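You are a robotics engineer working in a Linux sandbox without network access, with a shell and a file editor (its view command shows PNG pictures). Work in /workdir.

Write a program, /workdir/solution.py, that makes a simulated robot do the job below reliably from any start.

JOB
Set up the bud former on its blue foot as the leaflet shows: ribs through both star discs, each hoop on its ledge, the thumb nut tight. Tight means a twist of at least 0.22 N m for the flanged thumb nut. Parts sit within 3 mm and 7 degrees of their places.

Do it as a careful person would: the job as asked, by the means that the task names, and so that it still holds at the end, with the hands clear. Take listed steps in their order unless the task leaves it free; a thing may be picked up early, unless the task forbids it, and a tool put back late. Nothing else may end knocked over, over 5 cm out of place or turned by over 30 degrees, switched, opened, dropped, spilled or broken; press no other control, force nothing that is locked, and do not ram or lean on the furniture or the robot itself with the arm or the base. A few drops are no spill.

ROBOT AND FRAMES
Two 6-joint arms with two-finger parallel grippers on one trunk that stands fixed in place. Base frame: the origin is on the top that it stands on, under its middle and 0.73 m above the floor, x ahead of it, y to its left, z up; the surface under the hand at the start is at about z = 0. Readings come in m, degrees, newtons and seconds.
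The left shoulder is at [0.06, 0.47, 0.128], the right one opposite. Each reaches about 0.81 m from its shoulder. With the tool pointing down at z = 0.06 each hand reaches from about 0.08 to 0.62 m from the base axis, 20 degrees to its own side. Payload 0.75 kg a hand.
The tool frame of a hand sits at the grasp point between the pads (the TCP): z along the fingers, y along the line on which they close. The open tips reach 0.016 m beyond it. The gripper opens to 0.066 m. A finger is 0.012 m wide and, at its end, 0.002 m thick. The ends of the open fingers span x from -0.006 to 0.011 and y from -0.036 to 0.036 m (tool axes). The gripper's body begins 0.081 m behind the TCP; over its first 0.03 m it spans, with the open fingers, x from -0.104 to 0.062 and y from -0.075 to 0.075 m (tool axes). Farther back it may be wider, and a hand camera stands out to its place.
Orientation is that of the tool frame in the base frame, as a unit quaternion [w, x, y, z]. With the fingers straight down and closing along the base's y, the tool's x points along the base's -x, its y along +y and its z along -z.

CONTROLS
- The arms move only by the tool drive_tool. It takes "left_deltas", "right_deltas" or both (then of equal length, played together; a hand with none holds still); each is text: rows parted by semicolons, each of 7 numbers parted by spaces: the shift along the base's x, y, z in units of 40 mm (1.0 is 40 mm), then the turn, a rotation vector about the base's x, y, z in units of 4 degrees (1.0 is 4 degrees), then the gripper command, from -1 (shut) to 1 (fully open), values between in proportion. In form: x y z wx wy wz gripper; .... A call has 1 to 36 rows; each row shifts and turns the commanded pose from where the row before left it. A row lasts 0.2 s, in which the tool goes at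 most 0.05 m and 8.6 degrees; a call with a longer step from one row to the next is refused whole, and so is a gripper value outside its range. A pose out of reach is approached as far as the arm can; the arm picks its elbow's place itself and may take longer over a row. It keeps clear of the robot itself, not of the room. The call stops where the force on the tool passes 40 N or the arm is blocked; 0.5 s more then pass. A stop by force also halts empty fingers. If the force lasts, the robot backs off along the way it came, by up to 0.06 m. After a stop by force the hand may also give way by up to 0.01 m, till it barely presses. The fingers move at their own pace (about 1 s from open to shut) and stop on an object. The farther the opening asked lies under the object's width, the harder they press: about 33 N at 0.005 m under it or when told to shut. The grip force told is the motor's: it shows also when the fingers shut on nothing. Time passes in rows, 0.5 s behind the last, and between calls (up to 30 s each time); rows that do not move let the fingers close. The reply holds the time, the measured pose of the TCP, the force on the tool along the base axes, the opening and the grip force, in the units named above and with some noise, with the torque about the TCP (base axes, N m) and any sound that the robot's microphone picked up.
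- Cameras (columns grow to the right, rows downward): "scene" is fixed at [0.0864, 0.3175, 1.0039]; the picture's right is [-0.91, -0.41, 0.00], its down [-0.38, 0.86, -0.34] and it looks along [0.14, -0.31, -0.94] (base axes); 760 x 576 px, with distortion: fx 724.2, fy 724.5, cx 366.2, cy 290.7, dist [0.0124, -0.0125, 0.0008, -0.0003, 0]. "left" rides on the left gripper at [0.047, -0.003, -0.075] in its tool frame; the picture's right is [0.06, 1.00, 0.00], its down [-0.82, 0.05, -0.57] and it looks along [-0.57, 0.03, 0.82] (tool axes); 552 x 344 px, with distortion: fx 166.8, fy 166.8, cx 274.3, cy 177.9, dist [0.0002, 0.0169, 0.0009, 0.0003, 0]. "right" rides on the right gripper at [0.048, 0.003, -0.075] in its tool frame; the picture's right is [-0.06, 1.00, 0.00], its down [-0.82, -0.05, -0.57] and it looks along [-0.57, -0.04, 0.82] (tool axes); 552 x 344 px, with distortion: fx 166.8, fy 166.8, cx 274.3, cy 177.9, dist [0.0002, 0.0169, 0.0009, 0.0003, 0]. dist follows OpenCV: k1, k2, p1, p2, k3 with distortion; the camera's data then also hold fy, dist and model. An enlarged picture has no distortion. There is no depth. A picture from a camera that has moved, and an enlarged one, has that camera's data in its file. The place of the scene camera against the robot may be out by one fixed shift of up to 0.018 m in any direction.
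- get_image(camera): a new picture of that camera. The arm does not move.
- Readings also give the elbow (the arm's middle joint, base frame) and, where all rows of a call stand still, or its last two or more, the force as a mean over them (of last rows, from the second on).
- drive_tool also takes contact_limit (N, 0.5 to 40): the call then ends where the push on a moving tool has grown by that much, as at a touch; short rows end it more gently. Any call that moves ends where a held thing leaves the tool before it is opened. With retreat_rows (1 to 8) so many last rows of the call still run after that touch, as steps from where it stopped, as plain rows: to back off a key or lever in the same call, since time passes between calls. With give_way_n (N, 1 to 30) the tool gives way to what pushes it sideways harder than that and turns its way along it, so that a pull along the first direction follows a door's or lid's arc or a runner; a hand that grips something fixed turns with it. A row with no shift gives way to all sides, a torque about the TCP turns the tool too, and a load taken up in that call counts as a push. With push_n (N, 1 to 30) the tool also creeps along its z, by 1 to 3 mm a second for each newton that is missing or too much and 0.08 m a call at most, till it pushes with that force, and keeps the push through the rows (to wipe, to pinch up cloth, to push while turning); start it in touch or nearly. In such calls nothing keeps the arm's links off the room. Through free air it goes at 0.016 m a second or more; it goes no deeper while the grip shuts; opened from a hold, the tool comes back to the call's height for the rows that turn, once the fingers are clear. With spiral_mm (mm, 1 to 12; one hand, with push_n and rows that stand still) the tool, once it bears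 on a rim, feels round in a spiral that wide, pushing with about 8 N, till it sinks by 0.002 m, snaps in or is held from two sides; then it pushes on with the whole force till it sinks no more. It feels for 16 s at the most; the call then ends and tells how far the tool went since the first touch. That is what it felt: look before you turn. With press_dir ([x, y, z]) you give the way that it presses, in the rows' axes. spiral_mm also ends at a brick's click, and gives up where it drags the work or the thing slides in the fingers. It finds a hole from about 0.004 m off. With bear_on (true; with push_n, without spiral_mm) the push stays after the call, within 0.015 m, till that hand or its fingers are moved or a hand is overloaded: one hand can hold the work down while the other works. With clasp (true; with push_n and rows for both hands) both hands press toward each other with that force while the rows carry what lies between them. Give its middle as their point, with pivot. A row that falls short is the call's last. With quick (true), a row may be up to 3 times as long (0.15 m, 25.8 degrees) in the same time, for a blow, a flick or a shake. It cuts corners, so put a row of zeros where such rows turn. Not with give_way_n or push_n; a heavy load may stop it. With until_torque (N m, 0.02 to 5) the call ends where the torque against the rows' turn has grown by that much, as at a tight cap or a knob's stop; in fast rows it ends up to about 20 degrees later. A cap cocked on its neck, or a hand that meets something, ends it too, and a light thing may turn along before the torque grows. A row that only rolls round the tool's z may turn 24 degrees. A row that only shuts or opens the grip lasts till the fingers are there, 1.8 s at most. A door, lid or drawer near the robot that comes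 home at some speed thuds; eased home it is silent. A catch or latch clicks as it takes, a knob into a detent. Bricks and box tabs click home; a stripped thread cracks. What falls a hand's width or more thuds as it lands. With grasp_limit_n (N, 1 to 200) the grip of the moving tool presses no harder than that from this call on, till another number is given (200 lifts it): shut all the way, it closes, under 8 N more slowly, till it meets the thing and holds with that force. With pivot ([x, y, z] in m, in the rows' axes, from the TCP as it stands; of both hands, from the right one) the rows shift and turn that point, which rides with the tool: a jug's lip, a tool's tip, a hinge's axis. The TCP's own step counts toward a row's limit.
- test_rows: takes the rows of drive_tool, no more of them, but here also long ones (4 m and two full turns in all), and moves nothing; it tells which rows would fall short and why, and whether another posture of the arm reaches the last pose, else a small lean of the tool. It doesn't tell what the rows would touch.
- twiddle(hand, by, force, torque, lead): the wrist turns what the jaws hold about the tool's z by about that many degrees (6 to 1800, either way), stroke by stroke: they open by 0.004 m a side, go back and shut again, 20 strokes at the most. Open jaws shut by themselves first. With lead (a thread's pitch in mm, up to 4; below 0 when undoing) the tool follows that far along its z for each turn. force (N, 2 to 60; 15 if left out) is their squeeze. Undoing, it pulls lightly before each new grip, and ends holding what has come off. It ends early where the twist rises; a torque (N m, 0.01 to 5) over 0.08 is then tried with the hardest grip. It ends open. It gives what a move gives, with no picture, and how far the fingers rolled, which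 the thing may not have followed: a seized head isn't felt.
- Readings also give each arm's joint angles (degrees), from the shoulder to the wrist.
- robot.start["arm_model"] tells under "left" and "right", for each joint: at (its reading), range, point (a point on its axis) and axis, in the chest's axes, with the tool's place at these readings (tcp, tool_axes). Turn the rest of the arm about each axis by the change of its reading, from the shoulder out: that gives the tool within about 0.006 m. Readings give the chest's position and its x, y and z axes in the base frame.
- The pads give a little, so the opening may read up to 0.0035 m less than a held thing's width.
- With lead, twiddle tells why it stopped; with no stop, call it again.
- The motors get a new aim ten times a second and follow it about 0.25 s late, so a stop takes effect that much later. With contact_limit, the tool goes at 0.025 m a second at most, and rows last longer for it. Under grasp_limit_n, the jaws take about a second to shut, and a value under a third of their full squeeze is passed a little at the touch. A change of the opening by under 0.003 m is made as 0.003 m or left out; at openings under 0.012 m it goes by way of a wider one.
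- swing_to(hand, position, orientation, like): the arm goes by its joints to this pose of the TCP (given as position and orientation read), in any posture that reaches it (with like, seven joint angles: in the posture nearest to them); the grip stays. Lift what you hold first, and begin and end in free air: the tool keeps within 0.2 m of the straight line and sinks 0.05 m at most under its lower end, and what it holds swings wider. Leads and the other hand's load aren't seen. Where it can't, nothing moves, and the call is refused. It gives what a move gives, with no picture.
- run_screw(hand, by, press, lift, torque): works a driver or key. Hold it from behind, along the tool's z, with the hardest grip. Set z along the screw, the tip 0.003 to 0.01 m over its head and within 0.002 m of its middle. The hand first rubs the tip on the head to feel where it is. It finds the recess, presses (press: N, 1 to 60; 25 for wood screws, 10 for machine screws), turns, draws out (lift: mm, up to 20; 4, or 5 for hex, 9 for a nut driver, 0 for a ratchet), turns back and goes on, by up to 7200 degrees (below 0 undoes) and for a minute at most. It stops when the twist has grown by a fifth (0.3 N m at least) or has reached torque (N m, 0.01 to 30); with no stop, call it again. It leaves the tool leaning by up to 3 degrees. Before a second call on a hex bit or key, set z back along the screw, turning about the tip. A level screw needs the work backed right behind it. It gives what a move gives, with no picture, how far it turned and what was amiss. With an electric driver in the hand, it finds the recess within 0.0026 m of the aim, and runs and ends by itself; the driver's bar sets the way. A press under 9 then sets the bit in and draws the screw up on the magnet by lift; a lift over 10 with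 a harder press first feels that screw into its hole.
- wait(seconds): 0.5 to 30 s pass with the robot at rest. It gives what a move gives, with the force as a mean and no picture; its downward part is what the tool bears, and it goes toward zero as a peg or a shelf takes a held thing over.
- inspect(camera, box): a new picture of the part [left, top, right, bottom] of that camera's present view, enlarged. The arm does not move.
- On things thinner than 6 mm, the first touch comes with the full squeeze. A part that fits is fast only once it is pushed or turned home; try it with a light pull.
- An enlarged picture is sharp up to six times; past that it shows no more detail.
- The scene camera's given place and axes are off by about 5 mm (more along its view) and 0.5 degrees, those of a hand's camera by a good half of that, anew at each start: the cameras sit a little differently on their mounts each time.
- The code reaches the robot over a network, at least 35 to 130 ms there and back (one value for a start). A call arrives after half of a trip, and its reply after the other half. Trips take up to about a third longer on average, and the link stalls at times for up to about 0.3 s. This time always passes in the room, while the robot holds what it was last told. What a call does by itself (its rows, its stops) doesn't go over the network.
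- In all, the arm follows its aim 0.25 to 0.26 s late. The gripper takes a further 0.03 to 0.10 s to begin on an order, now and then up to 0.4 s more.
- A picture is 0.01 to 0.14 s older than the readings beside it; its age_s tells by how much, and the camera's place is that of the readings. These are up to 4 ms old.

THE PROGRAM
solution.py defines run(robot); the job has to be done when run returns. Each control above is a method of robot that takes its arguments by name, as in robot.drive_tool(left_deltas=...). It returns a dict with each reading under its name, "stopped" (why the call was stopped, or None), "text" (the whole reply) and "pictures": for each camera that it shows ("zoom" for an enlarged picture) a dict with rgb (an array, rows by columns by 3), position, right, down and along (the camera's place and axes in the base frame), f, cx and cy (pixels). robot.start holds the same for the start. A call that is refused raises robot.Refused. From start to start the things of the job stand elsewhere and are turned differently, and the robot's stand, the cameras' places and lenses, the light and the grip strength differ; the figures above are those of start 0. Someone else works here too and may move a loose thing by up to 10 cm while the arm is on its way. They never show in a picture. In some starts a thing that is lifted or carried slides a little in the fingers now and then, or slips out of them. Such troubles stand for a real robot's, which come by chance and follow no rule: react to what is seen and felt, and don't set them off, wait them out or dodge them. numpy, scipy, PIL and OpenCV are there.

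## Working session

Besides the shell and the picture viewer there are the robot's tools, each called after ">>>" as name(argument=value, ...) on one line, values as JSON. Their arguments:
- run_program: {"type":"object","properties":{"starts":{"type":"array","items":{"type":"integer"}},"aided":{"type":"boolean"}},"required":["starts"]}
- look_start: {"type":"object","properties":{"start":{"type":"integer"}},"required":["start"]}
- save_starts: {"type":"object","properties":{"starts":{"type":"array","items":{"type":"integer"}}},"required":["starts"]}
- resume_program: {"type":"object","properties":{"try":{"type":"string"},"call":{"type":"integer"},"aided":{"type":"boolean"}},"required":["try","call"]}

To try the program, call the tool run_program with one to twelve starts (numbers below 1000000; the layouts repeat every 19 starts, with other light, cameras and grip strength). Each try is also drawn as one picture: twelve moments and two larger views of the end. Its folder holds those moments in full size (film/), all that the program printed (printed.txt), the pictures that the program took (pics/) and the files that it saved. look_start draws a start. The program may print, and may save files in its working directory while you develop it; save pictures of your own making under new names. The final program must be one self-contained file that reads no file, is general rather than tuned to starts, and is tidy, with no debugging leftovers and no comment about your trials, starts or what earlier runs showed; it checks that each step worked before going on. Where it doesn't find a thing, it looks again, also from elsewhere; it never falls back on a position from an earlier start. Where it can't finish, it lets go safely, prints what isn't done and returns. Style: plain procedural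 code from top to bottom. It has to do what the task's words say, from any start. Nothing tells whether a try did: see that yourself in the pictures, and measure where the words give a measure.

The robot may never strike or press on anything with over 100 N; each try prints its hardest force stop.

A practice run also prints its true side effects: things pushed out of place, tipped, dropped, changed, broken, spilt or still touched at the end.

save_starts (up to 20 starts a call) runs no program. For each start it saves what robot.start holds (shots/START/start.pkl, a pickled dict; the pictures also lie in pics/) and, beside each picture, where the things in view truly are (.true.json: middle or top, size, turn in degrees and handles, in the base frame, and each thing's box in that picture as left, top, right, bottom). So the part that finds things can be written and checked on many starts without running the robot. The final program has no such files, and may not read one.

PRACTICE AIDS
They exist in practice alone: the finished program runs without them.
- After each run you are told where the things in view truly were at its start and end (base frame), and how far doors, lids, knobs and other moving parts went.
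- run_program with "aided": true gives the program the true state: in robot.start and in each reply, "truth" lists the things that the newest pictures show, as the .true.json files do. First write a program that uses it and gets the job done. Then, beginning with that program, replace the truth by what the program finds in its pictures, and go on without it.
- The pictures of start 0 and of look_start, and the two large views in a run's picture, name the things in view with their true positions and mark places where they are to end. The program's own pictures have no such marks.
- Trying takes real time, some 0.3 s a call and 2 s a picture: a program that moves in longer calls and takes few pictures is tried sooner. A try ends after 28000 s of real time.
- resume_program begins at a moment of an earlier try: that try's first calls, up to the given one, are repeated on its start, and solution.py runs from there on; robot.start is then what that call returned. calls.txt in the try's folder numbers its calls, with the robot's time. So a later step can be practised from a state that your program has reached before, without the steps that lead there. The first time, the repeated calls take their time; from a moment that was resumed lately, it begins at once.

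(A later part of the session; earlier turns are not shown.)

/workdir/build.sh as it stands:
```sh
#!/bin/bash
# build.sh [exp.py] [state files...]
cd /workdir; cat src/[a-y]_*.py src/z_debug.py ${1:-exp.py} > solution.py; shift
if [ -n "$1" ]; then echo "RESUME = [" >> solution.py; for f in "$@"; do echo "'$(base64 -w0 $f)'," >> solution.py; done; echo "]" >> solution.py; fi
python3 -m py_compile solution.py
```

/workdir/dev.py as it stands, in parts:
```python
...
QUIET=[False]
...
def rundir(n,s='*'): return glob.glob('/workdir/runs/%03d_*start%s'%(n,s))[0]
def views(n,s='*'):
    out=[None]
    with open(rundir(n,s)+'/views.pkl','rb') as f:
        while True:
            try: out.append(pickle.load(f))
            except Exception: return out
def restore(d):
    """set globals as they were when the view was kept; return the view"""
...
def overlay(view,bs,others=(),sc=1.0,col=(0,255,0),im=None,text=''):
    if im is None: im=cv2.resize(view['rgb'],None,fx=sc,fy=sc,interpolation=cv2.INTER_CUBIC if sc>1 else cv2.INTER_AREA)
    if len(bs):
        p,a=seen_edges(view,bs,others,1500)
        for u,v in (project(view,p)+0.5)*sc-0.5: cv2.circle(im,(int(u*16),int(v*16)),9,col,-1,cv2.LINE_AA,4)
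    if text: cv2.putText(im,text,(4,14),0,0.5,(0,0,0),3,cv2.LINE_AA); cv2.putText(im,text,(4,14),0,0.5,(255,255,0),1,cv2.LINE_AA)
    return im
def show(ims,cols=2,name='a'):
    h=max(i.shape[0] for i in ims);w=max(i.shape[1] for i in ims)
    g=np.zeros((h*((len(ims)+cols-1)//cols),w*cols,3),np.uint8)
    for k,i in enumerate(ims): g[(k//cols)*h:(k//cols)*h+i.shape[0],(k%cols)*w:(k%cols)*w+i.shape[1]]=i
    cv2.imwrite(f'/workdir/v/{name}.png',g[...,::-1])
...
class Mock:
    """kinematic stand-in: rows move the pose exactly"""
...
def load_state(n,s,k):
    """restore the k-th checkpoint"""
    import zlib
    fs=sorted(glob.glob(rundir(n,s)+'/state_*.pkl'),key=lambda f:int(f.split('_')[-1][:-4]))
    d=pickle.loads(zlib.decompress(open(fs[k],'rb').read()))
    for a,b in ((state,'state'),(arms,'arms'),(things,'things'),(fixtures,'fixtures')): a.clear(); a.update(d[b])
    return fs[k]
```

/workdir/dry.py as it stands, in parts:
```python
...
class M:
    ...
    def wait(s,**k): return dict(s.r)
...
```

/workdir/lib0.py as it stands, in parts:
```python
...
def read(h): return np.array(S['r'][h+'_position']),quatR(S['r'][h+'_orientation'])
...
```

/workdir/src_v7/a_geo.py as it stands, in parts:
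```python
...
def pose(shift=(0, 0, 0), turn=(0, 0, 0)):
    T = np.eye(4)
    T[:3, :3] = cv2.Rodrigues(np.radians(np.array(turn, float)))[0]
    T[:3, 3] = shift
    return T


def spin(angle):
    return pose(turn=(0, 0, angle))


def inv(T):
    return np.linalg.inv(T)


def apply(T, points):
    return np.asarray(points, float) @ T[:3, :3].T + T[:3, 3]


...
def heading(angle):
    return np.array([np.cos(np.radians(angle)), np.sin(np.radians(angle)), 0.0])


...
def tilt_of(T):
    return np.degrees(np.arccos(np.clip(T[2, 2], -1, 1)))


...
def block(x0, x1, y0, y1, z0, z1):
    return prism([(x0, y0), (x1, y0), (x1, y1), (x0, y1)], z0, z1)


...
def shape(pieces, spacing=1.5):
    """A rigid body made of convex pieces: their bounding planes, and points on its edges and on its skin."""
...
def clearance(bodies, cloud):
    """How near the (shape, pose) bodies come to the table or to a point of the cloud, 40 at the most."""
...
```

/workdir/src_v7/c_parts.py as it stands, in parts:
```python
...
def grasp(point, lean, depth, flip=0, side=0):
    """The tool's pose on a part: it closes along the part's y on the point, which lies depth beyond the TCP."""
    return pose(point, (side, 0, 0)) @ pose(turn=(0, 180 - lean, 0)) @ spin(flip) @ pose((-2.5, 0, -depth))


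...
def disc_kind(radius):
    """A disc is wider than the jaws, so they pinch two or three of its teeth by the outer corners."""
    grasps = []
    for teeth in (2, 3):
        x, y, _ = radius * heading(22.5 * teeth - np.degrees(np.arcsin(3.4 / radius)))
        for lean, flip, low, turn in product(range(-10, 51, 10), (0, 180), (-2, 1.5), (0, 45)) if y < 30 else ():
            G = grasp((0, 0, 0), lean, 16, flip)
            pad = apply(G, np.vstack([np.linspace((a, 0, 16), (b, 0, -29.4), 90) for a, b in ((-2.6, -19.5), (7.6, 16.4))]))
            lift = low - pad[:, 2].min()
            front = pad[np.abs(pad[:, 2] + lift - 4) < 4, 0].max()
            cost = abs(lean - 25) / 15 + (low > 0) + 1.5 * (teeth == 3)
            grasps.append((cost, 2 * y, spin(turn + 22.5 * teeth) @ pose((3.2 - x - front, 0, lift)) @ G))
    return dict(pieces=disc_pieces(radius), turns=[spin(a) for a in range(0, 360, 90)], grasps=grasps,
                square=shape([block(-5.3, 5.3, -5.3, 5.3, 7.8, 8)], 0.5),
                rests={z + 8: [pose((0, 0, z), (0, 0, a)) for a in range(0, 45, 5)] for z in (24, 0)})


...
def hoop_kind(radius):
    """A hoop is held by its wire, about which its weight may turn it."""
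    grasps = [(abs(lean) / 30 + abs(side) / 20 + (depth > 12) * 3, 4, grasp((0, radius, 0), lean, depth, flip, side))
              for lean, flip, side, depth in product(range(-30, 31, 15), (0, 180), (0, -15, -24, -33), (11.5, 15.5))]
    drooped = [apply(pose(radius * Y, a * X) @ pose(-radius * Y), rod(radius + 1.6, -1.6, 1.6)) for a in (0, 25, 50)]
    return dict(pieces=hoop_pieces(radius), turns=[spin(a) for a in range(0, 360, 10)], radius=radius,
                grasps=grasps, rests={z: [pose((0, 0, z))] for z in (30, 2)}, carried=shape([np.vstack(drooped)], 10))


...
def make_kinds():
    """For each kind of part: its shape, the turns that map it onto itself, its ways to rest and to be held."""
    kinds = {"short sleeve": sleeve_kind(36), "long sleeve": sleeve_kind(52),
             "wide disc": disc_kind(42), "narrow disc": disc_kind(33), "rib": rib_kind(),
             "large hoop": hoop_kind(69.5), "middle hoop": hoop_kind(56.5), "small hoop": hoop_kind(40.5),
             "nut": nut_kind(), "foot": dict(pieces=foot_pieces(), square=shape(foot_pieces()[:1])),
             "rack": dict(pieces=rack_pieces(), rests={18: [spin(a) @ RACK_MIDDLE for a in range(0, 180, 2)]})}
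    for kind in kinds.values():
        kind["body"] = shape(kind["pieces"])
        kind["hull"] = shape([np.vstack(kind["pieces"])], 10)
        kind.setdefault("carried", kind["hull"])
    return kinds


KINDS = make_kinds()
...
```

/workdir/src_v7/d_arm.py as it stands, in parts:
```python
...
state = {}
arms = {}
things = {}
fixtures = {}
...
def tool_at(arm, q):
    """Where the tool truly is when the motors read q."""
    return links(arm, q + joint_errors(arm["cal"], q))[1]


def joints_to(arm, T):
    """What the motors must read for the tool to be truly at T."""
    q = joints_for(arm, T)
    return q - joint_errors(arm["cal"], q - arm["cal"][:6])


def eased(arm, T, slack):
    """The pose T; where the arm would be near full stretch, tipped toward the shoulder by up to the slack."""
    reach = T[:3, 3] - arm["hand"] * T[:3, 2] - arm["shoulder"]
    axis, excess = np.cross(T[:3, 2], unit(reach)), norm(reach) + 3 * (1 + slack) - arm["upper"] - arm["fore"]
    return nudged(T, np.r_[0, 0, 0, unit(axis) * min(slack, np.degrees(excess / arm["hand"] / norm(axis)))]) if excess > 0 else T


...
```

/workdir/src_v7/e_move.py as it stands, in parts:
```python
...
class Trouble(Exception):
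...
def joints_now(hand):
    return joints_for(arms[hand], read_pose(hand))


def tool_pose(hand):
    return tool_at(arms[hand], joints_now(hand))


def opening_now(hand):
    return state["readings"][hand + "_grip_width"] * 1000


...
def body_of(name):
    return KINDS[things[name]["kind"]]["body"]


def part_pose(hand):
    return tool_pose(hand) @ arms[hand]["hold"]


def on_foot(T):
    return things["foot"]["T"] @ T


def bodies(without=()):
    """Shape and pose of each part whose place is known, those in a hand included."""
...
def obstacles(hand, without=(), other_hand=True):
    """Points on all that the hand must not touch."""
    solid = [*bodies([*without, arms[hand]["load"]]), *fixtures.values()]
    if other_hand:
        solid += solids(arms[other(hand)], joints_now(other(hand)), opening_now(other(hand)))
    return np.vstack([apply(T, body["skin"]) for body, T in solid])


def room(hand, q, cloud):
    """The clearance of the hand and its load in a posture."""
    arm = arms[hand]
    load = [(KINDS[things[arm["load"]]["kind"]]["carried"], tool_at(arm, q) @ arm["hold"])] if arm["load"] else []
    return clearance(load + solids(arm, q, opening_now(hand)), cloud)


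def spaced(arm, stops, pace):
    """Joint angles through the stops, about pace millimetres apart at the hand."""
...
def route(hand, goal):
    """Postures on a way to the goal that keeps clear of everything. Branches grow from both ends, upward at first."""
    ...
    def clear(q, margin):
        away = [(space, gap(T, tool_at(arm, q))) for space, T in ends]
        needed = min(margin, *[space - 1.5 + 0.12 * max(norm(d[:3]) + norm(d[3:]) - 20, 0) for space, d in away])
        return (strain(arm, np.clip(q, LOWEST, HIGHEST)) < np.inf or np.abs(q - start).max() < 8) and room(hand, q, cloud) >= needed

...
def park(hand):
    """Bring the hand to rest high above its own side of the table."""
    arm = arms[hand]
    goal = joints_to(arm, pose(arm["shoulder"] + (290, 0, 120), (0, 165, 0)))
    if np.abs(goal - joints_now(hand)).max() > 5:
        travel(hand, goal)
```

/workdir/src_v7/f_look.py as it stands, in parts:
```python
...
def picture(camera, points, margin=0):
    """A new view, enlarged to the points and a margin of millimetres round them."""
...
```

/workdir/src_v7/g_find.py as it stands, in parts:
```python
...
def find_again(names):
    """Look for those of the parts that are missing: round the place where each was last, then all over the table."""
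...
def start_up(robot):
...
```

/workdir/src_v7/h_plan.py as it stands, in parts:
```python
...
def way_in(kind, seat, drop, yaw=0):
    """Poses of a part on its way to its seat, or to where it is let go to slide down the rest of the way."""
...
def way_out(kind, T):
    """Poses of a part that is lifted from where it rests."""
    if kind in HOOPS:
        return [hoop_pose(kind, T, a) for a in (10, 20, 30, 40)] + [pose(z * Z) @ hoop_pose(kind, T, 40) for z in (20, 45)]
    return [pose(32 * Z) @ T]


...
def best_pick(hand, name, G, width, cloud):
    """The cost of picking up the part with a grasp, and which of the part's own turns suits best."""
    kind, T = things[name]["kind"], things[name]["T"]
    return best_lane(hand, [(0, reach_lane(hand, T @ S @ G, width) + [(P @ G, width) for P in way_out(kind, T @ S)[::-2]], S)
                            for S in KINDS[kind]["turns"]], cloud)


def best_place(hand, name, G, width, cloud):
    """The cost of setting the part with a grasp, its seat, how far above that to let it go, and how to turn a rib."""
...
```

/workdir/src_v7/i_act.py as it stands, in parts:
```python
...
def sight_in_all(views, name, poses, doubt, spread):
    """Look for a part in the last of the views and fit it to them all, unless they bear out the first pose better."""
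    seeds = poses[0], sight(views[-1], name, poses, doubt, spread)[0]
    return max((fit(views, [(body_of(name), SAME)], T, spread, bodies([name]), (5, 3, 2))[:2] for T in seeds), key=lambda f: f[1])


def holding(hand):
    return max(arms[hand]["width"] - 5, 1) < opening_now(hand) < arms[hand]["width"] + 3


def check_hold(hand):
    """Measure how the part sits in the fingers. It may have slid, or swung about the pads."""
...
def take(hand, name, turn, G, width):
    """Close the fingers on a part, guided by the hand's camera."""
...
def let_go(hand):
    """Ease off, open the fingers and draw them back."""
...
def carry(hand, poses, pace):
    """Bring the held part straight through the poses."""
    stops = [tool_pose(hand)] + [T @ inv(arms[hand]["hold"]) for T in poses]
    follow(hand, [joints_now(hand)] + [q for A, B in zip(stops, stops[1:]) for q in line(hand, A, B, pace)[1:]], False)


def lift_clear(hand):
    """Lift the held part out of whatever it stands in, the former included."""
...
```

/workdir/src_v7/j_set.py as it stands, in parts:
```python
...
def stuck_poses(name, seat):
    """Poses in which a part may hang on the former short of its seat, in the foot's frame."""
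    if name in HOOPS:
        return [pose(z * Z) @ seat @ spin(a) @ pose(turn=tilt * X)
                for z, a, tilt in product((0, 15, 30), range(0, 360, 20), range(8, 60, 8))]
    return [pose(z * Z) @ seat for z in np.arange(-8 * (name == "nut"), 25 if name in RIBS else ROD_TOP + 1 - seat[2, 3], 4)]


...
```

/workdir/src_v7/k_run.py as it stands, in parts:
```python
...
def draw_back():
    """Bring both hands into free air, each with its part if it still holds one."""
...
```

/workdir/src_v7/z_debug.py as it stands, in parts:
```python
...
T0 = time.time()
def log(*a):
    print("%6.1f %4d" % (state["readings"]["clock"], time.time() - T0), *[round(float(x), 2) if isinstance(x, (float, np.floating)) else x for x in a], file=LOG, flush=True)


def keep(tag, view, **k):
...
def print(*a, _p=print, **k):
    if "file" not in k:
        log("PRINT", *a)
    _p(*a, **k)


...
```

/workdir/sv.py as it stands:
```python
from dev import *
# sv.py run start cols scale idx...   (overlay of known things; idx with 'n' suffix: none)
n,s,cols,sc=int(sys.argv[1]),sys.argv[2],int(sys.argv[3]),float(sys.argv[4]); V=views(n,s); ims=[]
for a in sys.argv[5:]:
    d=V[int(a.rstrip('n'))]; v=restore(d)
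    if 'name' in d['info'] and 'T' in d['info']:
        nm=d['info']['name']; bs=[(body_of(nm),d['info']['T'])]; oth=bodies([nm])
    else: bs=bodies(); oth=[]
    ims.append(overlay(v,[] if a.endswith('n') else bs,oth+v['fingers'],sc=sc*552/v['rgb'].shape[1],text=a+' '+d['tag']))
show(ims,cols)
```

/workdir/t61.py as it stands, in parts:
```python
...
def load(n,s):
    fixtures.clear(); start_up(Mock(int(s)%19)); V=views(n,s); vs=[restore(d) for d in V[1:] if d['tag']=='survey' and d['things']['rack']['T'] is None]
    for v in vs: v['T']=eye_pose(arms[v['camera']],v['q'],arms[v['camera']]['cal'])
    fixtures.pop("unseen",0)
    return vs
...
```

View /workdir/v/b.png

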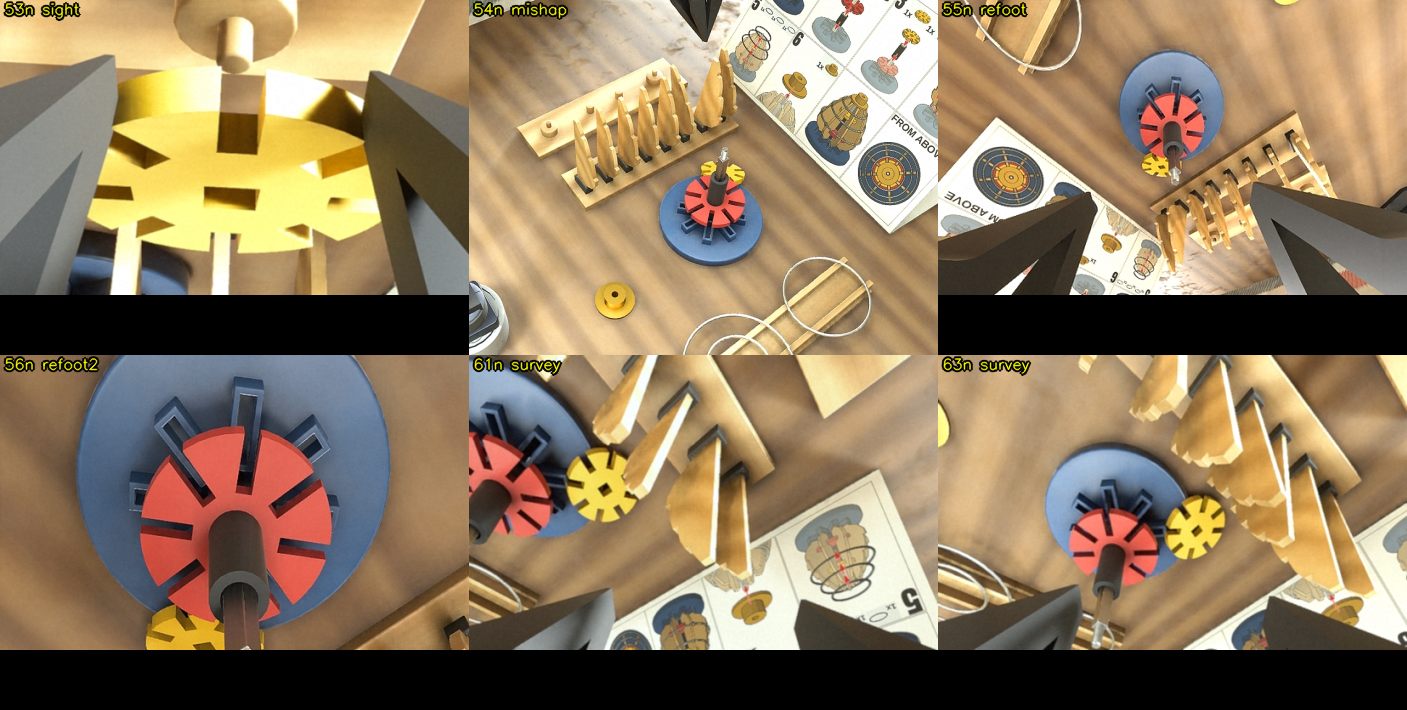

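View /workdir/v/a.png

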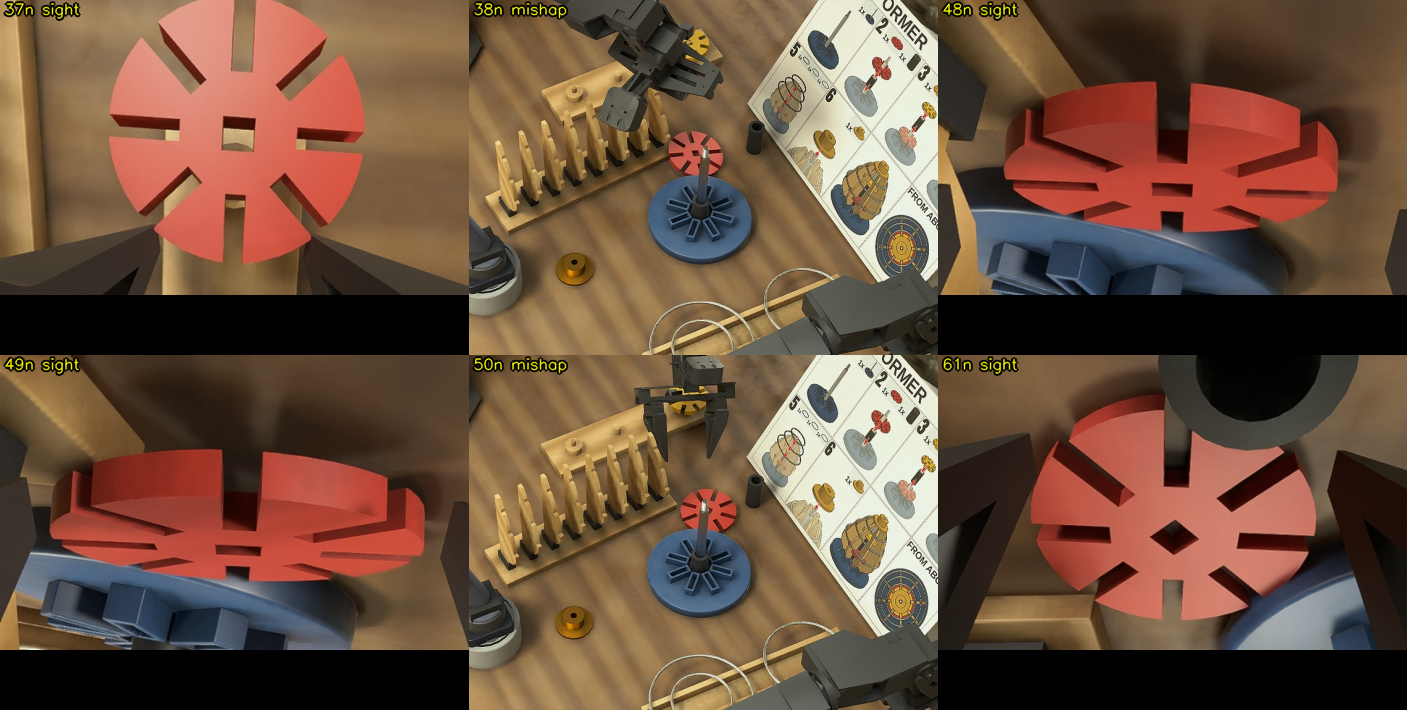

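```bash
cd /workdir && cat > t68.py <<'E'
from dev import *
QUIET[0]=True
for r,s,i in ((30,168,54),(30,153,38)):
    start_up(Mock(s%19)); V=views(r,s); restore(V[i-1]); h='left'; q0=joints_now(h); T0=part_pose(h); n=arms[h]['load']
    restore(V[i]); T=part_pose(h); cl=obstacles(h)
    print(s,'start',T0[:3,3],'stop',T[:3,3],'tilt',tilt_of(T),'clear',clearance([(KINDS[n]['hull'],T)],cl),room(h,joints_now(h),cl), V[i]['readings']['left_contact_force'])
    print([ (k,things[k]['T'][:3,3].round()) for k in ('rib 6','rib 8')])
    q1=joints_now(h)
    for t in np.linspace(0,1,6):
        P=tool_at(arms[h],q0+(q1-q0)*t)@arms[h]['hold']; print('  ',P[:3,3],clearance([(KINDS[n]['hull'],P)],cl))
E
python3 t68.py; ls runs/030_start168/ | head -20; grep -m3 -h "left the tool" runs/030_start168/printed.txt | cut -c1-300; grep TEXT runs/030_start168/log.txt | cut -c1-500 | tail -2
```

```text
168 start [461.1  241.2   58.42] stop [438.43  78.74 210.29] tilt 1.632777311644582 clear 40 40 [-5.1, 3.6, -1.7]
[('rib 6', array([426., 151.,  13.])), ('rib 8', array([498., 151.,  13.]))]
   [460.44 241.02  58.67] 40
   [466.32 206.63  87.29] 40
   [466.79 172.48 116.97] 8.503907464489977
   [462.08 139.32 147.49] -3.008866551281244
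   [452.51 107.85 178.66] 26.08188549169546
   [438.43  78.74 210.29] 40
153 start [253.38 261.73  57.23] stop [349.51  42.37 212.76] tilt 10.761581456018657 clear 40 40 [-1.2, 1.8, -1.8]
[('rib 6', array([252., 154.,  11.])), ('rib 8', array([324., 161.,  11.]))]
   [253.29 261.92  57.13] 40
   [287.06 241.8   70.88] 40
   [321.26 207.65  92.55] 21.280760541222165
   [347.68 159.49 124.01] -3.4596370863798995
   [358.64 101.84 164.9 ] 6.388084248588967
   [349.51  42.37 212.76] 40
calls.txt
film
film.png
log.txt
moves.pkl
pics
printed.txt
solution.py
state_100.pkl
state_132.pkl
state_159.pkl
state_72.pkl
views.pkl
Mishap: the left hand was stopped: stopped in row 17 (left hand): the held thing left the tool; the commanded pose is now the measured one
   0.0    5 TEXT clock: 5.9 | left_position: [0.3488, 0.4709, 0.2563] | left_orientation: [0.141, 0.002, 0.99, -0.005] | left_contact_force: [-1.2, 1.2, -0.8] | left_torque: [-0.04, -0.06, -0.02] | left_grip_width: 0.066 | left_finger_force: 0.1 | left_joint angles: [-0.7, -23.7, 0.0, 109.6, 0.8, 78.0, -1.0] | left_elbow: [-0.006, 0.4691, 0.427] | right_position: [0.3308, -0.1266, 0.2456] | right_orientation: [-0.003, -0.001, 1.0, -0
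```

```bash
cd /workdir && cat > t68.py <<'E'
from dev import *
QUIET[0]=True
for r,s,i in ((30,168,54),(30,153,38)):
    fixtures.clear(); start_up(Mock(s%19)); load_state(r,s,1); V=views(r,s); restore(V[i]); h='left'; q1=joints_now(h); Ts=part_pose(h); hold=arms[h]['hold']; restore(V[i-1]); arms[h]['hold']=hold; n=arms[h]['load']; arm=arms[h]
    c,pl=best_place(h,n,inv(hold),arm['width'],obstacles(h,(),False))
    goal=joints_to(arm, eased(arm, way_in(things[n]["kind"], pl[0], 0)[0] @ inv(arm["hold"]), 4))
    R=route(h,goal); cl=obstacles(h); print(s,len(R),'stop',Ts[:3,3])
    path=spaced(arm,R,7); picked,k=[],0
    while k < len(path) - 1:
        picked.append(path[k]); k += min(4, 1 + min(k, len(path) - k - 1) // 5)
    for j,q in enumerate(picked):
        P=tool_at(arm,q)@hold; print('  ',j,P[:3,3].round(),round(tilt_of(P)),round(room(h,q,cl)),end=';' if j%3<2 else '\n')
    print()
E
python3 t68.py
```

```text
168 4 stop [438.43  78.74 210.29]
   0 [460. 241.  59.] 0 31;   1 [461. 240.  65.] 0 40;   2 [462. 240.  72.] 0 40
   3 [462. 240.  79.] 0 40;   4 [463. 239.  85.] 0 40;   5 [463. 239.  92.] 0 40
   6 [463. 239. 105.] 0 40;   7 [463. 239. 119.] 0 40;   8 [463. 239. 132.] 0 40
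   9 [461. 241. 152.] 0 40;   10 [462. 229. 163.] 0 40;   11 [462. 205. 170.] 1 40
   12 [462. 180. 178.] 1 25;   13 [459. 155. 186.] 1 33;   14 [454. 129. 194.] 1 40
   15 [447. 104. 202.] 1 40;   16 [438.  78. 210.] 1 40;   17 [427.  53. 218.] 1 40
   18 [414.  28. 226.] 1 40;   19 [399.   4. 234.] 1 40;   20 [382. -19. 242.] 0 40
   21 [373. -31. 240.] 0 40;   22 [374. -32. 227.] 0 40;   23 [374. -32. 214.] 0 40
   24 [374. -32. 207.] 0 35;   25 [374. -32. 200.] 0 28;   26 [373. -31. 193.] 0 22

153 4 stop [349.51  42.37 212.76]
   0 [253. 262.  57.] 0 25;   1 [254. 261.  64.] 0 31;   2 [255. 261.  70.] 0 38
   3 [255. 260.  77.] 0 40;   4 [255. 260.  83.] 0 40;   5 [256. 260.  90.] 0 40
   6 [256. 259. 103.] 0 40;   7 [256. 260. 117.] 0 40;   8 [255. 260. 130.] 0 40
   9 [254. 261. 150.] 0 40;   10 [256. 261. 157.] 1 40;   11 [262. 257. 156.] 4 40
   12 [268. 254. 156.] 6 40;   13 [275. 250. 155.] 8 40;   14 [281. 245. 155.] 10 40
   15 [288. 239. 156.] 12 40;   16 [295. 233. 156.] 14 40;   17 [302. 226. 157.] 15 36
   18 [309. 218. 158.] 17 31;   19 [315. 209. 160.] 18 27;   20 [322. 200. 162.] 18 24
   21 [328. 190. 164.] 19 22;   22 [333. 179. 167.] 19 25;   23 [338. 167. 170.] 19 26
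   24 [342. 155. 174.] 19 26;   25 [346. 142. 178.] 19 26;   26 [349. 128. 182.] 18 27
   27 [351. 115. 187.] 17 28;   28 [352. 100. 192.] 16 30;   29 [352.  86. 197.] 15 33
   30 [351.  71. 203.] 14 40;   31 [349.  56. 209.] 12 40;   32 [346.  40. 215.] 10 40
   33 [342.  25. 221.] 8 40;   34 [337.  10. 228.] 6 40;   35 [330.  -4. 234.] 3 40
   36 [325. -15. 239.] 2 40;   37 [321. -24. 237.] 0 40;   38 [322. -26. 225.] 0 40
   39 [323. -28. 212.] 0 40;   40 [323. -28. 206.] 0 34;   41 [323. -29. 200.] 0 28
   42 [323. -29. 193.] 0 21;
```

```bash
cd /workdir && ls runs/030_start154/state_* | head -3; cat > exp_grip.py <<'E'


def disc_grasp(radius, teeth, lean, flip, low, overlap=3.2):
    x, y, _ = radius * heading(22.5 * teeth - np.degrees(np.arcsin(3.4 / radius)))
    G = grasp((0, 0, 0), lean, 16, flip)
    pad = apply(G, np.vstack([np.linspace((a, 0, 16), (b, 0, -29.4), 90) for a, b in ((-2.6, -19.5), (7.6, 16.4))]))
    lift = low - pad[:, 2].min()
    front = pad[np.abs(pad[:, 2] + lift - 4) < 4, 0].max()
    return 2 * y, spin(22.5 * teeth) @ pose((overlap - x - front, 0, lift)) @ G


def trial(hand, name, G, width, tag):
    cost, turn = best_pick(hand, name, G, width, obstacles(hand, [name], False))
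    log("TRIAL", tag, cost)
    if turn is None:
        return
    take(hand, name, turn, G, width)
    T, kind = part_pose(hand), things[name]["kind"]
    tips = lambda: picture(hand, apply(tool_pose(hand), block(-15, 15, -45, 45, -10, 18)))
    keep("tips", tips())
    lift_clear(hand)
    top = part_pose(hand)
    carry(hand, [pose(40 * Z) @ top], 6)
    for k in range(2):
        for _ in range(2):
            carry(hand, [pose((-50, 0, 60)) @ top, pose((0, 0, 40)) @ top], 25)
        state["readings"].update(state["robot"].wait(seconds=8))
        log("OPEN", opening_now(hand))
        keep("tips", tips())
        check_hold(hand)
    keep("scene", picture("scene", [part_pose(hand)[:3, 3]], 120))
    carry(hand, [top] + way_out(kind, T)[::-1] + [pose(2 * Z) @ T], 3)
    let_go(hand)
    things[name]["T"] = T
    things[name]["touched"] = False


def _run(robot):
    start_up(robot)
    for depth in (6, 2, 9):
        try:
            trial("right", "large hoop", grasp((0, 69.5, 0), 0, depth, 0, -15), 4, depth)
        except Trouble as t:
            log("TROUBLE", t); draw_back(); find_again(["large hoop"])
    park("right")
    for name, radius, teeth, lean, flip, low, ov in (("narrow disc", 33, 2, 20, 0, -8, 3.2), ("narrow disc", 33, 3, 20, 0, -8, 4.5), ("wide disc", 42, 2, 20, 180, -8, 3.2), ("wide disc", 42, 2, 30, 0, -5, 3.2)):
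        try:
            w, G = disc_grasp(radius, teeth, lean, flip, low, ov)
            trial("left", name, G, w, (name, teeth, lean, flip, low))
        except Trouble as t:
            log("TROUBLE", t); draw_back(); find_again([name])
E
./build.sh exp_grip.py runs/030_start154/state_72.pkl
```

```text
runs/030_start154/state_106.pkl
runs/030_start154/state_134.pkl
runs/030_start154/state_168.pkl
```

>>> resume_program(try="030_start154", call=72)

```text
start 154: the program ran to its end; ended at 554 s after 152 calls; force stops 0; side effects: none; picture: runs/031_start154/film.png
truly, at the start (base frame, m): plywood rib middle [0.129, 0.134, 0.082], turned -92.0 degrees; plywood rib middle [0.165, 0.133, 0.082], turned -92.0 degrees; plywood rib middle [0.201, 0.132, 0.082], turned -92.0 degrees; plywood rib middle [0.237, 0.131, 0.082], turned -92.0 degrees; plywood rib middle [0.273, 0.13, 0.082], turned -92.0 degrees; plywood rib middle [0.309, 0.129, 0.082], turned -92.0 degrees; plywood rib middle [0.345, 0.128, 0.082], turned -92.0 degrees; plywood rib middle [0.381, 0.127, 0.082], turned -92.0 degrees; short sleeve middle [0.233, 0.332, 0.018], turned -118.0 degrees; wide star disc middle [0.278, 0.245, 0.028], turned -179.0 degrees; long sleeve middle [0.453, 0.047, 0.026], turned 33.0 degrees; narrow star disc middle [0.483, 0.25, 0.028], turned -179.0 degrees; large former hoop middle [0.284, -0.223, 0.03], turned 176.0 degrees; middle former hoop middle [0.441, -0.233, 0.03], turned 176.0 degrees; small former hoop middle [0.284, -0.223, 0.03], turned 176.0 degrees; flanged thumb nut middle [0.454, -0.048, 0.01], turned -89.0 degrees
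truly, at the end (base frame, m): plywood rib middle [0.129, 0.134, 0.082], turned -92.0 degrees; plywood rib middle [0.165, 0.133, 0.082], turned -92.0 degrees; plywood rib middle [0.201, 0.132, 0.082], turned -92.0 degrees; plywood rib middle [0.237, 0.131, 0.082], turned -92.0 degrees; plywood rib middle [0.273, 0.13, 0.082], turned -92.0 degrees; plywood rib middle [0.309, 0.129, 0.082], turned -92.0 degrees; plywood rib middle [0.345, 0.128, 0.082], turned -92.0 degrees; plywood rib middle [0.381, 0.127, 0.082], turned -92.0 degrees; short sleeve middle [0.233, 0.332, 0.018], turned -118.0 degrees; wide star disc middle [0.278, 0.245, 0.028], turned -178.0 degrees; long sleeve middle [0.453, 0.047, 0.026], turned 33.0 degrees; narrow star disc middle [0.483, 0.25, 0.028], turned -178.0 degrees; large former hoop middle [0.268, -0.167, 0.021], turned 167.0 degrees; middle former hoop middle [0.441, -0.233, 0.03], turned 176.0 degrees; small former hoop middle [0.283, -0.223, 0.03], turned 177.0 degrees; flanged thumb nut middle [0.454, -0.048, 0.01], turned -89.0 degrees
```

```bash
cd /workdir; grep -E "TRIAL|shut|OPEN|hold|TROUBLE|tips|scene|Error" runs/031_start154/log.txt | cut -c1-130
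```

```text
 158.4  148 TRIAL 6 0.12
 177.0  167 shut 2.6 24.3 [-0.68 -0.14  0.06  0.12 -0.11 -0.05]
 177.0  168 pic 3 tips 
 203.3  201 OPEN 2.6
 203.3  203 pic 4 tips 
 216.9  219 OPEN 2.6
 216.9  220 pic 5 tips 
 216.9  221 pic 6 scene 
 238.7  250 TRIAL 2 0.15
 248.4  260 shut 1.3 23.5 [-0.31  1.18 -0.88  0.23  0.07 -0.17]
 248.4  261 pic 9 tips 
 274.4  296 OPEN 0.6
 274.4  297 pic 10 tips 
 274.4  297 TROUBLE the large hoop has slipped in the fingers
 292.4  317 TRIAL 9 0.14
 307.4  333 shut 2.6 24.1 [-0.69  1.14 -0.03 -0.05 -0.08  0.12]
 307.4  334 pic 16 tips 
 333.4  368 OPEN 2.6
 333.4  369 pic 17 tips 
 346.9  383 OPEN 2.6
 346.9  385 pic 18 tips 
 346.9  386 pic 19 scene 
 374.6  420 TRIAL ('narrow disc', 2, 20, 0, -8) 1.11
 390.9  437 shut 40.0 23.4 [-0.06  0.44  0.6  -0.09 -0.07 -0.08]
 390.9  438 pic 22 tips 
 410.1  458 OPEN 40.0
 410.1  459 pic 23 tips 
 410.1  459 hold 0 0.99 [-0.34  0.01  0.02  0.12 -0.01  0.67] 40.0
 423.7  473 OPEN 40.0
 423.7  473 pic 25 tips 
 423.7  474 hold 0 0.97 [ 0.01  0.   -0.03  0.03  0.12  0.02] 40.0
 423.7  475 pic 27 scene 
 436.6  488 TRIAL ('narrow disc', 3, 20, 0, -8) 1.32
 448.7  501 shut 56.6 24.0 [ 1.04 -0.4   0.86 -0.05 -0.31  0.15]
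 448.7  501 pic 30 tips 
 468.0  522 OPEN 56.6
 468.0  523 pic 31 tips 
 468.0  524 hold 0 0.99 [-0.62  0.02 -0.6   0.22  0.01 -0.09] 56.6
 481.7  539 OPEN 56.6
 481.7  540 pic 33 tips 
 481.7  541 hold 0 0.99 [ 0.    0.   -0.02  0.    0.08 -0.  ] 56.6
 481.7  542 pic 35 scene 
 494.5  555 TRIAL ('wide disc', 2, 20, 180, -8) inf
 494.5  555 TRIAL ('wide disc', 2, 30, 0, -5) 2.61
 507.9  568 shut 52.8 23.7 [ 0.43  0.43 -0.    0.08 -0.16 -0.  ]
 507.9  570 pic 38 tips 
 527.1  591 OPEN 52.8
 527.1  592 pic 39 tips 
 527.1  593 hold 0 0.98 [-0.32  0.03 -0.02 -0.17  0.16 -0.27] 52.8
 540.8  607 OPEN 52.8
 540.8  609 pic 41 tips 
 540.8  609 hold 0 0.98 [-0.03 -0.01  0.02 -0.01  0.17 -0.01] 52.8
 540.8  611 pic 43 scene 
```

```bash
cd /workdir && python3 sv.py 31 154 4 0.62 3n 4n 5n 6n 9n 10n 16n 18n 19n 22n 30n 38n
```

```text
(no output)
```

View /workdir/v/a.png

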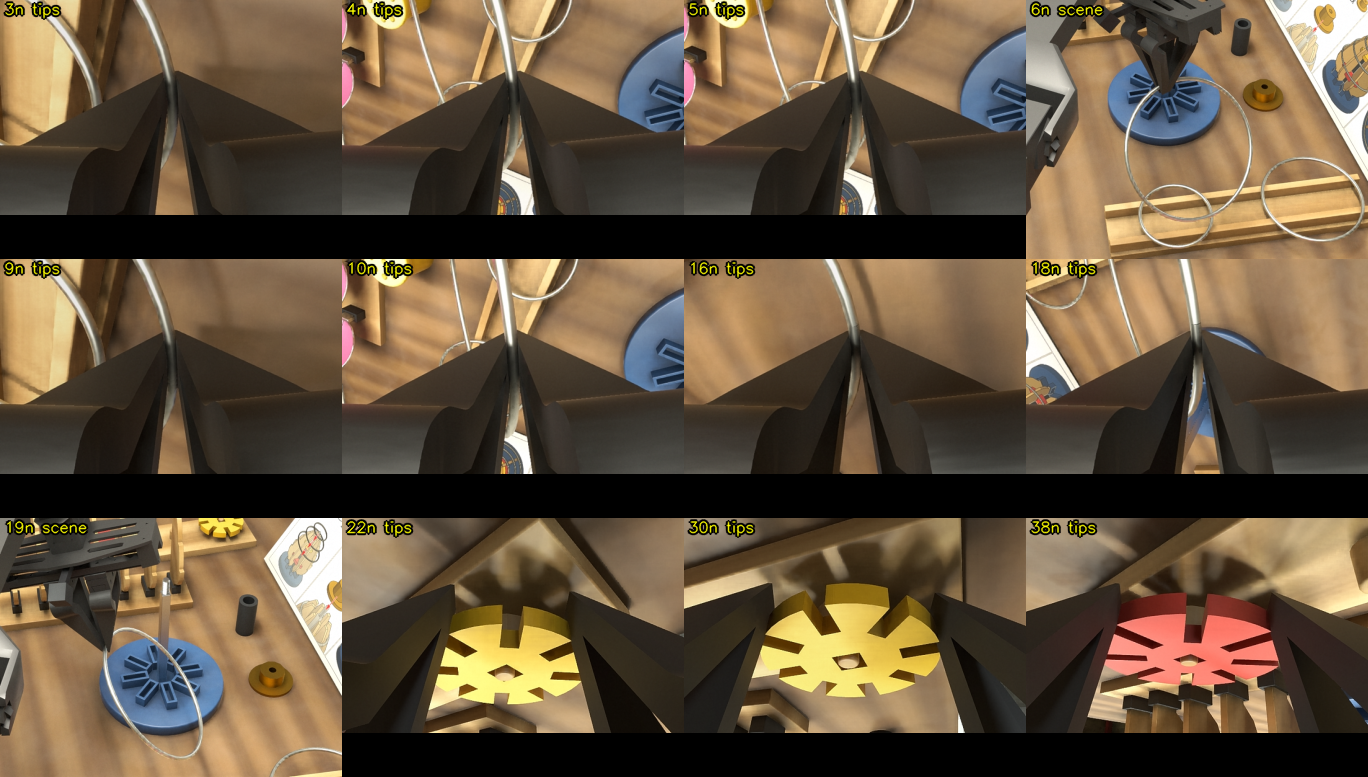

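```bash
cd /workdir && cat > t69.py <<'E'
from dev import *
QUIET[0]=True
def moves(r,s):
    out=[]
    with open(rundir(r,s)+'/moves.pkl','rb') as f:
        while True:
            try: out.append(pickle.load(f))
            except Exception: return out
for r,s in ((30,152),(30,154),(30,155),(30,161),(30,170),(30,153)):
    fixtures.clear(); start_up(Mock(s%19)); V=views(r,s); n='large hoop'; R=69.5
    d=[d for d in V[1:] if d['tag']=='foot' and any(a['load']==n for a in d['arms'].values())][0]; v=restore(d); h=v['camera']; arm=arms[h]
    m=[m for m in moves(r,s) if m['load']==n and m['clock']<=d['readings']['clock']+0.1][-1]; cl=obstacles(h,(),False); out=[]
    for q in m['path'][::2]:
        T=tool_at(arm,q)@arm['hold']; P=T@pose(R*Y,60*X)@pose(-R*Y)
        out.append('%d/%d/%d'%(apply(T,R*Y)[2],clearance([(body_of(n),P)],cl),room(h,q,cl)))
    print(s,' '.join(out))
E
python3 t69.py
```

```text
152 166/13/9 180/24/19 194/40/29 215/40/40 242/40/40 283/40/40 317/40/40 318/40/40 319/40/40 320/40/40 321/40/40 322/40/40 323/40/40 325/33/36 326/23/27 328/24/39 329/36/40 313/35/40 269/20/40 242/15/30 222/7/18 209/4/9
154 166/12/22 179/22/28 193/35/36 213/40/40 239/40/40 266/40/40 268/40/40 270/40/40 271/40/40 273/40/40 275/40/40 278/40/40 280/40/40 283/34/40 285/23/40 288/15/32 291/11/30 294/13/35 298/19/40 302/29/40 294/37/40 256/23/40 233/13/27 221/9/19 209/4/9
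155 165/11/23 178/21/34 192/31/40 213/40/40 240/40/40 281/40/40 315/40/40 315/40/40 311/30/34 305/10/25 296/15/35 272/17/39 241/12/26 221/6/16 208/4/9
161 165/10/20 178/22/28 192/31/36 212/40/40 238/40/40 265/40/40 267/40/40 269/40/40 271/40/40 272/40/40 274/40/40 276/40/40 278/36/40 280/20/32 282/9/22 285/5/20 287/4/24 289/10/34 292/22/40 255/14/33 229/7/21 215/5/13
170 167/14/23 180/24/31 194/40/39 214/40/40 241/40/40 268/40/40 270/40/40 273/40/40 275/40/40 278/40/40 280/40/40 283/40/40 286/40/40 289/40/40 292/29/35 295/21/27 299/17/22 302/13/25 306/12/25 310/15/30 314/23/38 279/10/34 248/5/24 228/4/17 215/4/12
153 166/13/12 179/23/21 192/33/29 212/40/40 239/40/40 266/40/40 269/40/40 271/40/40 274/40/40 276/40/40 279/40/40 281/40/40 284/39/40 286/23/35 289/12/26 291/7/21 294/8/24 297/11/32 299/20/40 302/32/40 275/29/40 245/21/36 227/11/23 215/6/14
```

```bash
cd /workdir && awk '$1>420 && $1<520' runs/030_start168/log.txt | grep cand | head -24 | cut -c1-80 | paste - - - ; for s in 152 154; do awk '$1>1200' runs/030_start$s/log.txt | grep -E "cand|PLAN" | awk '$NF>0.45 || /PLAN/' | head -12 | cut -c1-80 | paste - - -; done; grep -E " pic .*survey" runs/030_start152/log.txt | awk '$1>1183 && $1<1344 {printf "%s ", $4}'; echo;  grep -E " pic .*survey" runs/030_start154/log.txt | awk '$1>1223 && $1<1411 {printf "%s ", $4}'
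```

```text
 424.1  619 cand narrow disc [430.93  17.73  15.69] 0.84	 424.1  619 cand narrow disc [430.58  18.22  16.5 ] 0.84	 424.1  619 cand narrow disc [386.01 123.87  25.26] 0.32
 424.1  619 cand narrow disc [576.21   2.17   0.64] 0.32	 424.1  619 cand narrow disc [439.06  79.71 209.8 ] 0.31	 424.1  619 cand narrow disc [540.2  106.7    0.43] 0.29
 424.1  619 cand narrow disc [344.87 150.17  22.15] 0.27	 424.1  619 cand narrow disc [434.76  32.45  18.82] 0.24	 424.1  619 cand narrow disc [482.57   1.69   1.38] 0.23
 482.4  676 cand narrow disc [ 331.62 -204.58   19.6 ] 0.38	 482.4  676 cand narrow disc [574.57  92.2    3.1 ] 0.36	 482.4  676 cand narrow disc [ 358.29 -201.82   24.86] 0.35
 482.4  676 cand narrow disc [578.53 118.1   -0.14] 0.33	 482.4  676 cand narrow disc [577.44 110.89  -0.96] 0.32	 482.4  676 cand narrow disc [ 332.99 -248.55   24.43] 0.32
 482.4  676 cand narrow disc [577.2  129.23  -0.54] 0.29	 482.4  676 cand narrow disc [ 292.45 -167.71   20.96] 0.21	 482.4  676 cand narrow disc [439.2   79.09 210.72] 0.16
1433.2 2034 cand large hoop [327.76 -30.08  70.04] 0.46	1505.0 2117 cand large hoop [325.73 -32.84  75.79] 0.47	1666.0 2317 cand large hoop [325.73 -32.26  74.07] 0.53
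1826.8 2509 cand large hoop [325.94 -31.8   73.75] 0.5	1988.2 2685 cand large hoop [326.29 -31.66  73.24] 0.51	
1246.8 1861 cand large hoop [ 355.92 -130.35   31.73] 0.61	1246.8 1861 cand large hoop [ 351.94 -111.95   -2.42] 0.53	1246.8 1861 cand large hoop [ 337.67 -126.44   28.14] 0.47
1410.2 2051 cand large hoop [ 350.13 -109.84   -7.01] 0.7	1410.2 2051 cand large hoop [ 338.75 -128.08   25.24] 0.52	1410.2 2083 PLAN large hoop inf None
1446.4 2162 PLAN large hoop inf None	1478.1 2223 PLAN large hoop inf None	1509.8 2287 PLAN large hoop inf None
1541.5 2346 PLAN large hoop inf None		
270 271 272 273 274 275 276 277 278 279 280 281 282 283 284 285 286 287 288 289 290 291 292 293 294 295 296 
256 257 258 259 260 261 262 263 264 265 266 267 268 269 270 271 272 273 274 275 276 277 278 279 280 281 282 289 290 291 
```

```bash
cd /workdir && python3 - <<'E'
import re
def sub(p,a,b):
    s=open(p).read(); assert a in s,(p,a); open(p,'w').write(s.replace(a,b))
p='src/c_parts.py'
sub(p,'''    for teeth in (2, 3):
''','''    for teeth, overlap in ((2, 3.2), (3, 4.5)):
''')
sub(p,"(0, 180), (-2, 1.5), (0, 45))","(0, 180), (-5, -2, 1.5), (0, 45))")
sub(p,"cost = abs(lean - 25) / 15 + (low > 0) + 1.5 * (teeth == 3)","cost = abs(lean - 20) / 15 + (low + 5) / 2 + 1.5 * (teeth == 2)")
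sub(p,"pose((3.2 - x - front, 0, lift))","pose((overlap - x - front, 0, lift))")
sub(p,'''    grasps = [(abs(lean) / 30 + abs(side) / 20 + (depth > 12) * 3, 4, grasp((0, radius, 0), lean, depth, flip, side))
              for lean, flip, side, depth in product(range(-30, 31, 15), (0, 180), (0, -15, -24, -33), (11.5, 15.5))]''',
'''    grasps = [(abs(lean) / 30 + abs(side + 20) / 20 + depth - 7.5, 4, grasp((0, radius, 0), lean, depth, flip, side))
              for lean, flip, side, depth in product(range(-30, 31, 15), (0, 180), (0, -15, -24, -33), (7.5, 10, 15.5))]''')
sub(p,"for a in (0, 25, 50)]","for a in (0, 30, 60)]")
sub(p,'''        kind["hull"] = shape([np.vstack(kind["pieces"])], 10)
''','''        kind["hull"] = shape([np.vstack(kind["pieces"])], 10) if "grasps" in kind else kind["body"]
''')
p='src/i_act.py'
sub(p,'max(arms[hand]["width"] - 5, 1)','max(arms[hand]["width"] - 5, 0.4)')
p='src/j_set.py'
sub(p,'''        return [pose(z * Z) @ seat @ spin(a) @ pose(turn=tilt * X)
                for z, a, tilt in product((0, 15, 30), range(0, 360, 20), range(8, 60, 8))]
''','''        perches = [(0, r, z) for r, z in ((66, 85), (56, 107), (48, 125), (39, 140), (23, 158)) if z > seat[2, 3]]
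        return [spin(a) @ pose(perch, tilt * X) @ pose(-KINDS[name]["radius"] * Y)
                for perch, a, tilt in product(perches, range(0, 360, 15), range(8, 70, 8))]
''')
E
cat > t70.py <<'E'
from dev import *
QUIET[0]=True
ims=[]
for r,s,ids,tr in ((30,152,(259,268,300),(326,-14,98)),(30,154,(248,254,287),(330,-5,106))):
    V=views(r,s); n='large hoop'
    for i in ids:
        v=restore(V[i]); things['foot']['T']=V[i]['info']['T']; things[n]['T']=None; seat=pose(73*Z); t0=time.time()
        T,sh=sight_in_all([v],n,[on_foot(P) for P in [seat,*stuck_poses(n,seat)]],10,(2,2,3,2,2,3))
        print(s,i,'%.2f'%sh,apply(inv(things['foot']['T']),T[:3,3]),np.array(tr)-(320,-30,0),tilt_of(T),time.time()-t0)
        ims.append(overlay(v,[(body_of(n),T)],bodies([n])+v['fingers'],sc=.85,text='%d %d'%(s,i)))
show(ims,3)
E
python3 t70.py
```

```text
152 259 0.34 [-0.81 -0.94 72.67] [ 6 16 98] 0.7134567850153904 6.344614505767822
152 268 0.70 [10.08 15.59 93.03] [ 6 16 98] 39.43028142094273 6.278749942779541
152 300 0.41 [ -5.83 -25.75  43.6 ] [ 6 16 98] 63.5052061735552 5.786497354507446
154 248 0.46 [-13.8   -4.07  29.14] [ 10  25 106] 51.58978593415202 6.545226812362671
154 254 0.56 [31.63 -6.09 20.17] [ 10  25 106] 66.89573375383175 6.75150728225708
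154 287 0.66 [31.45 -2.43 18.35] [ 10  25 106] 67.37560382686132 6.599938631057739
```

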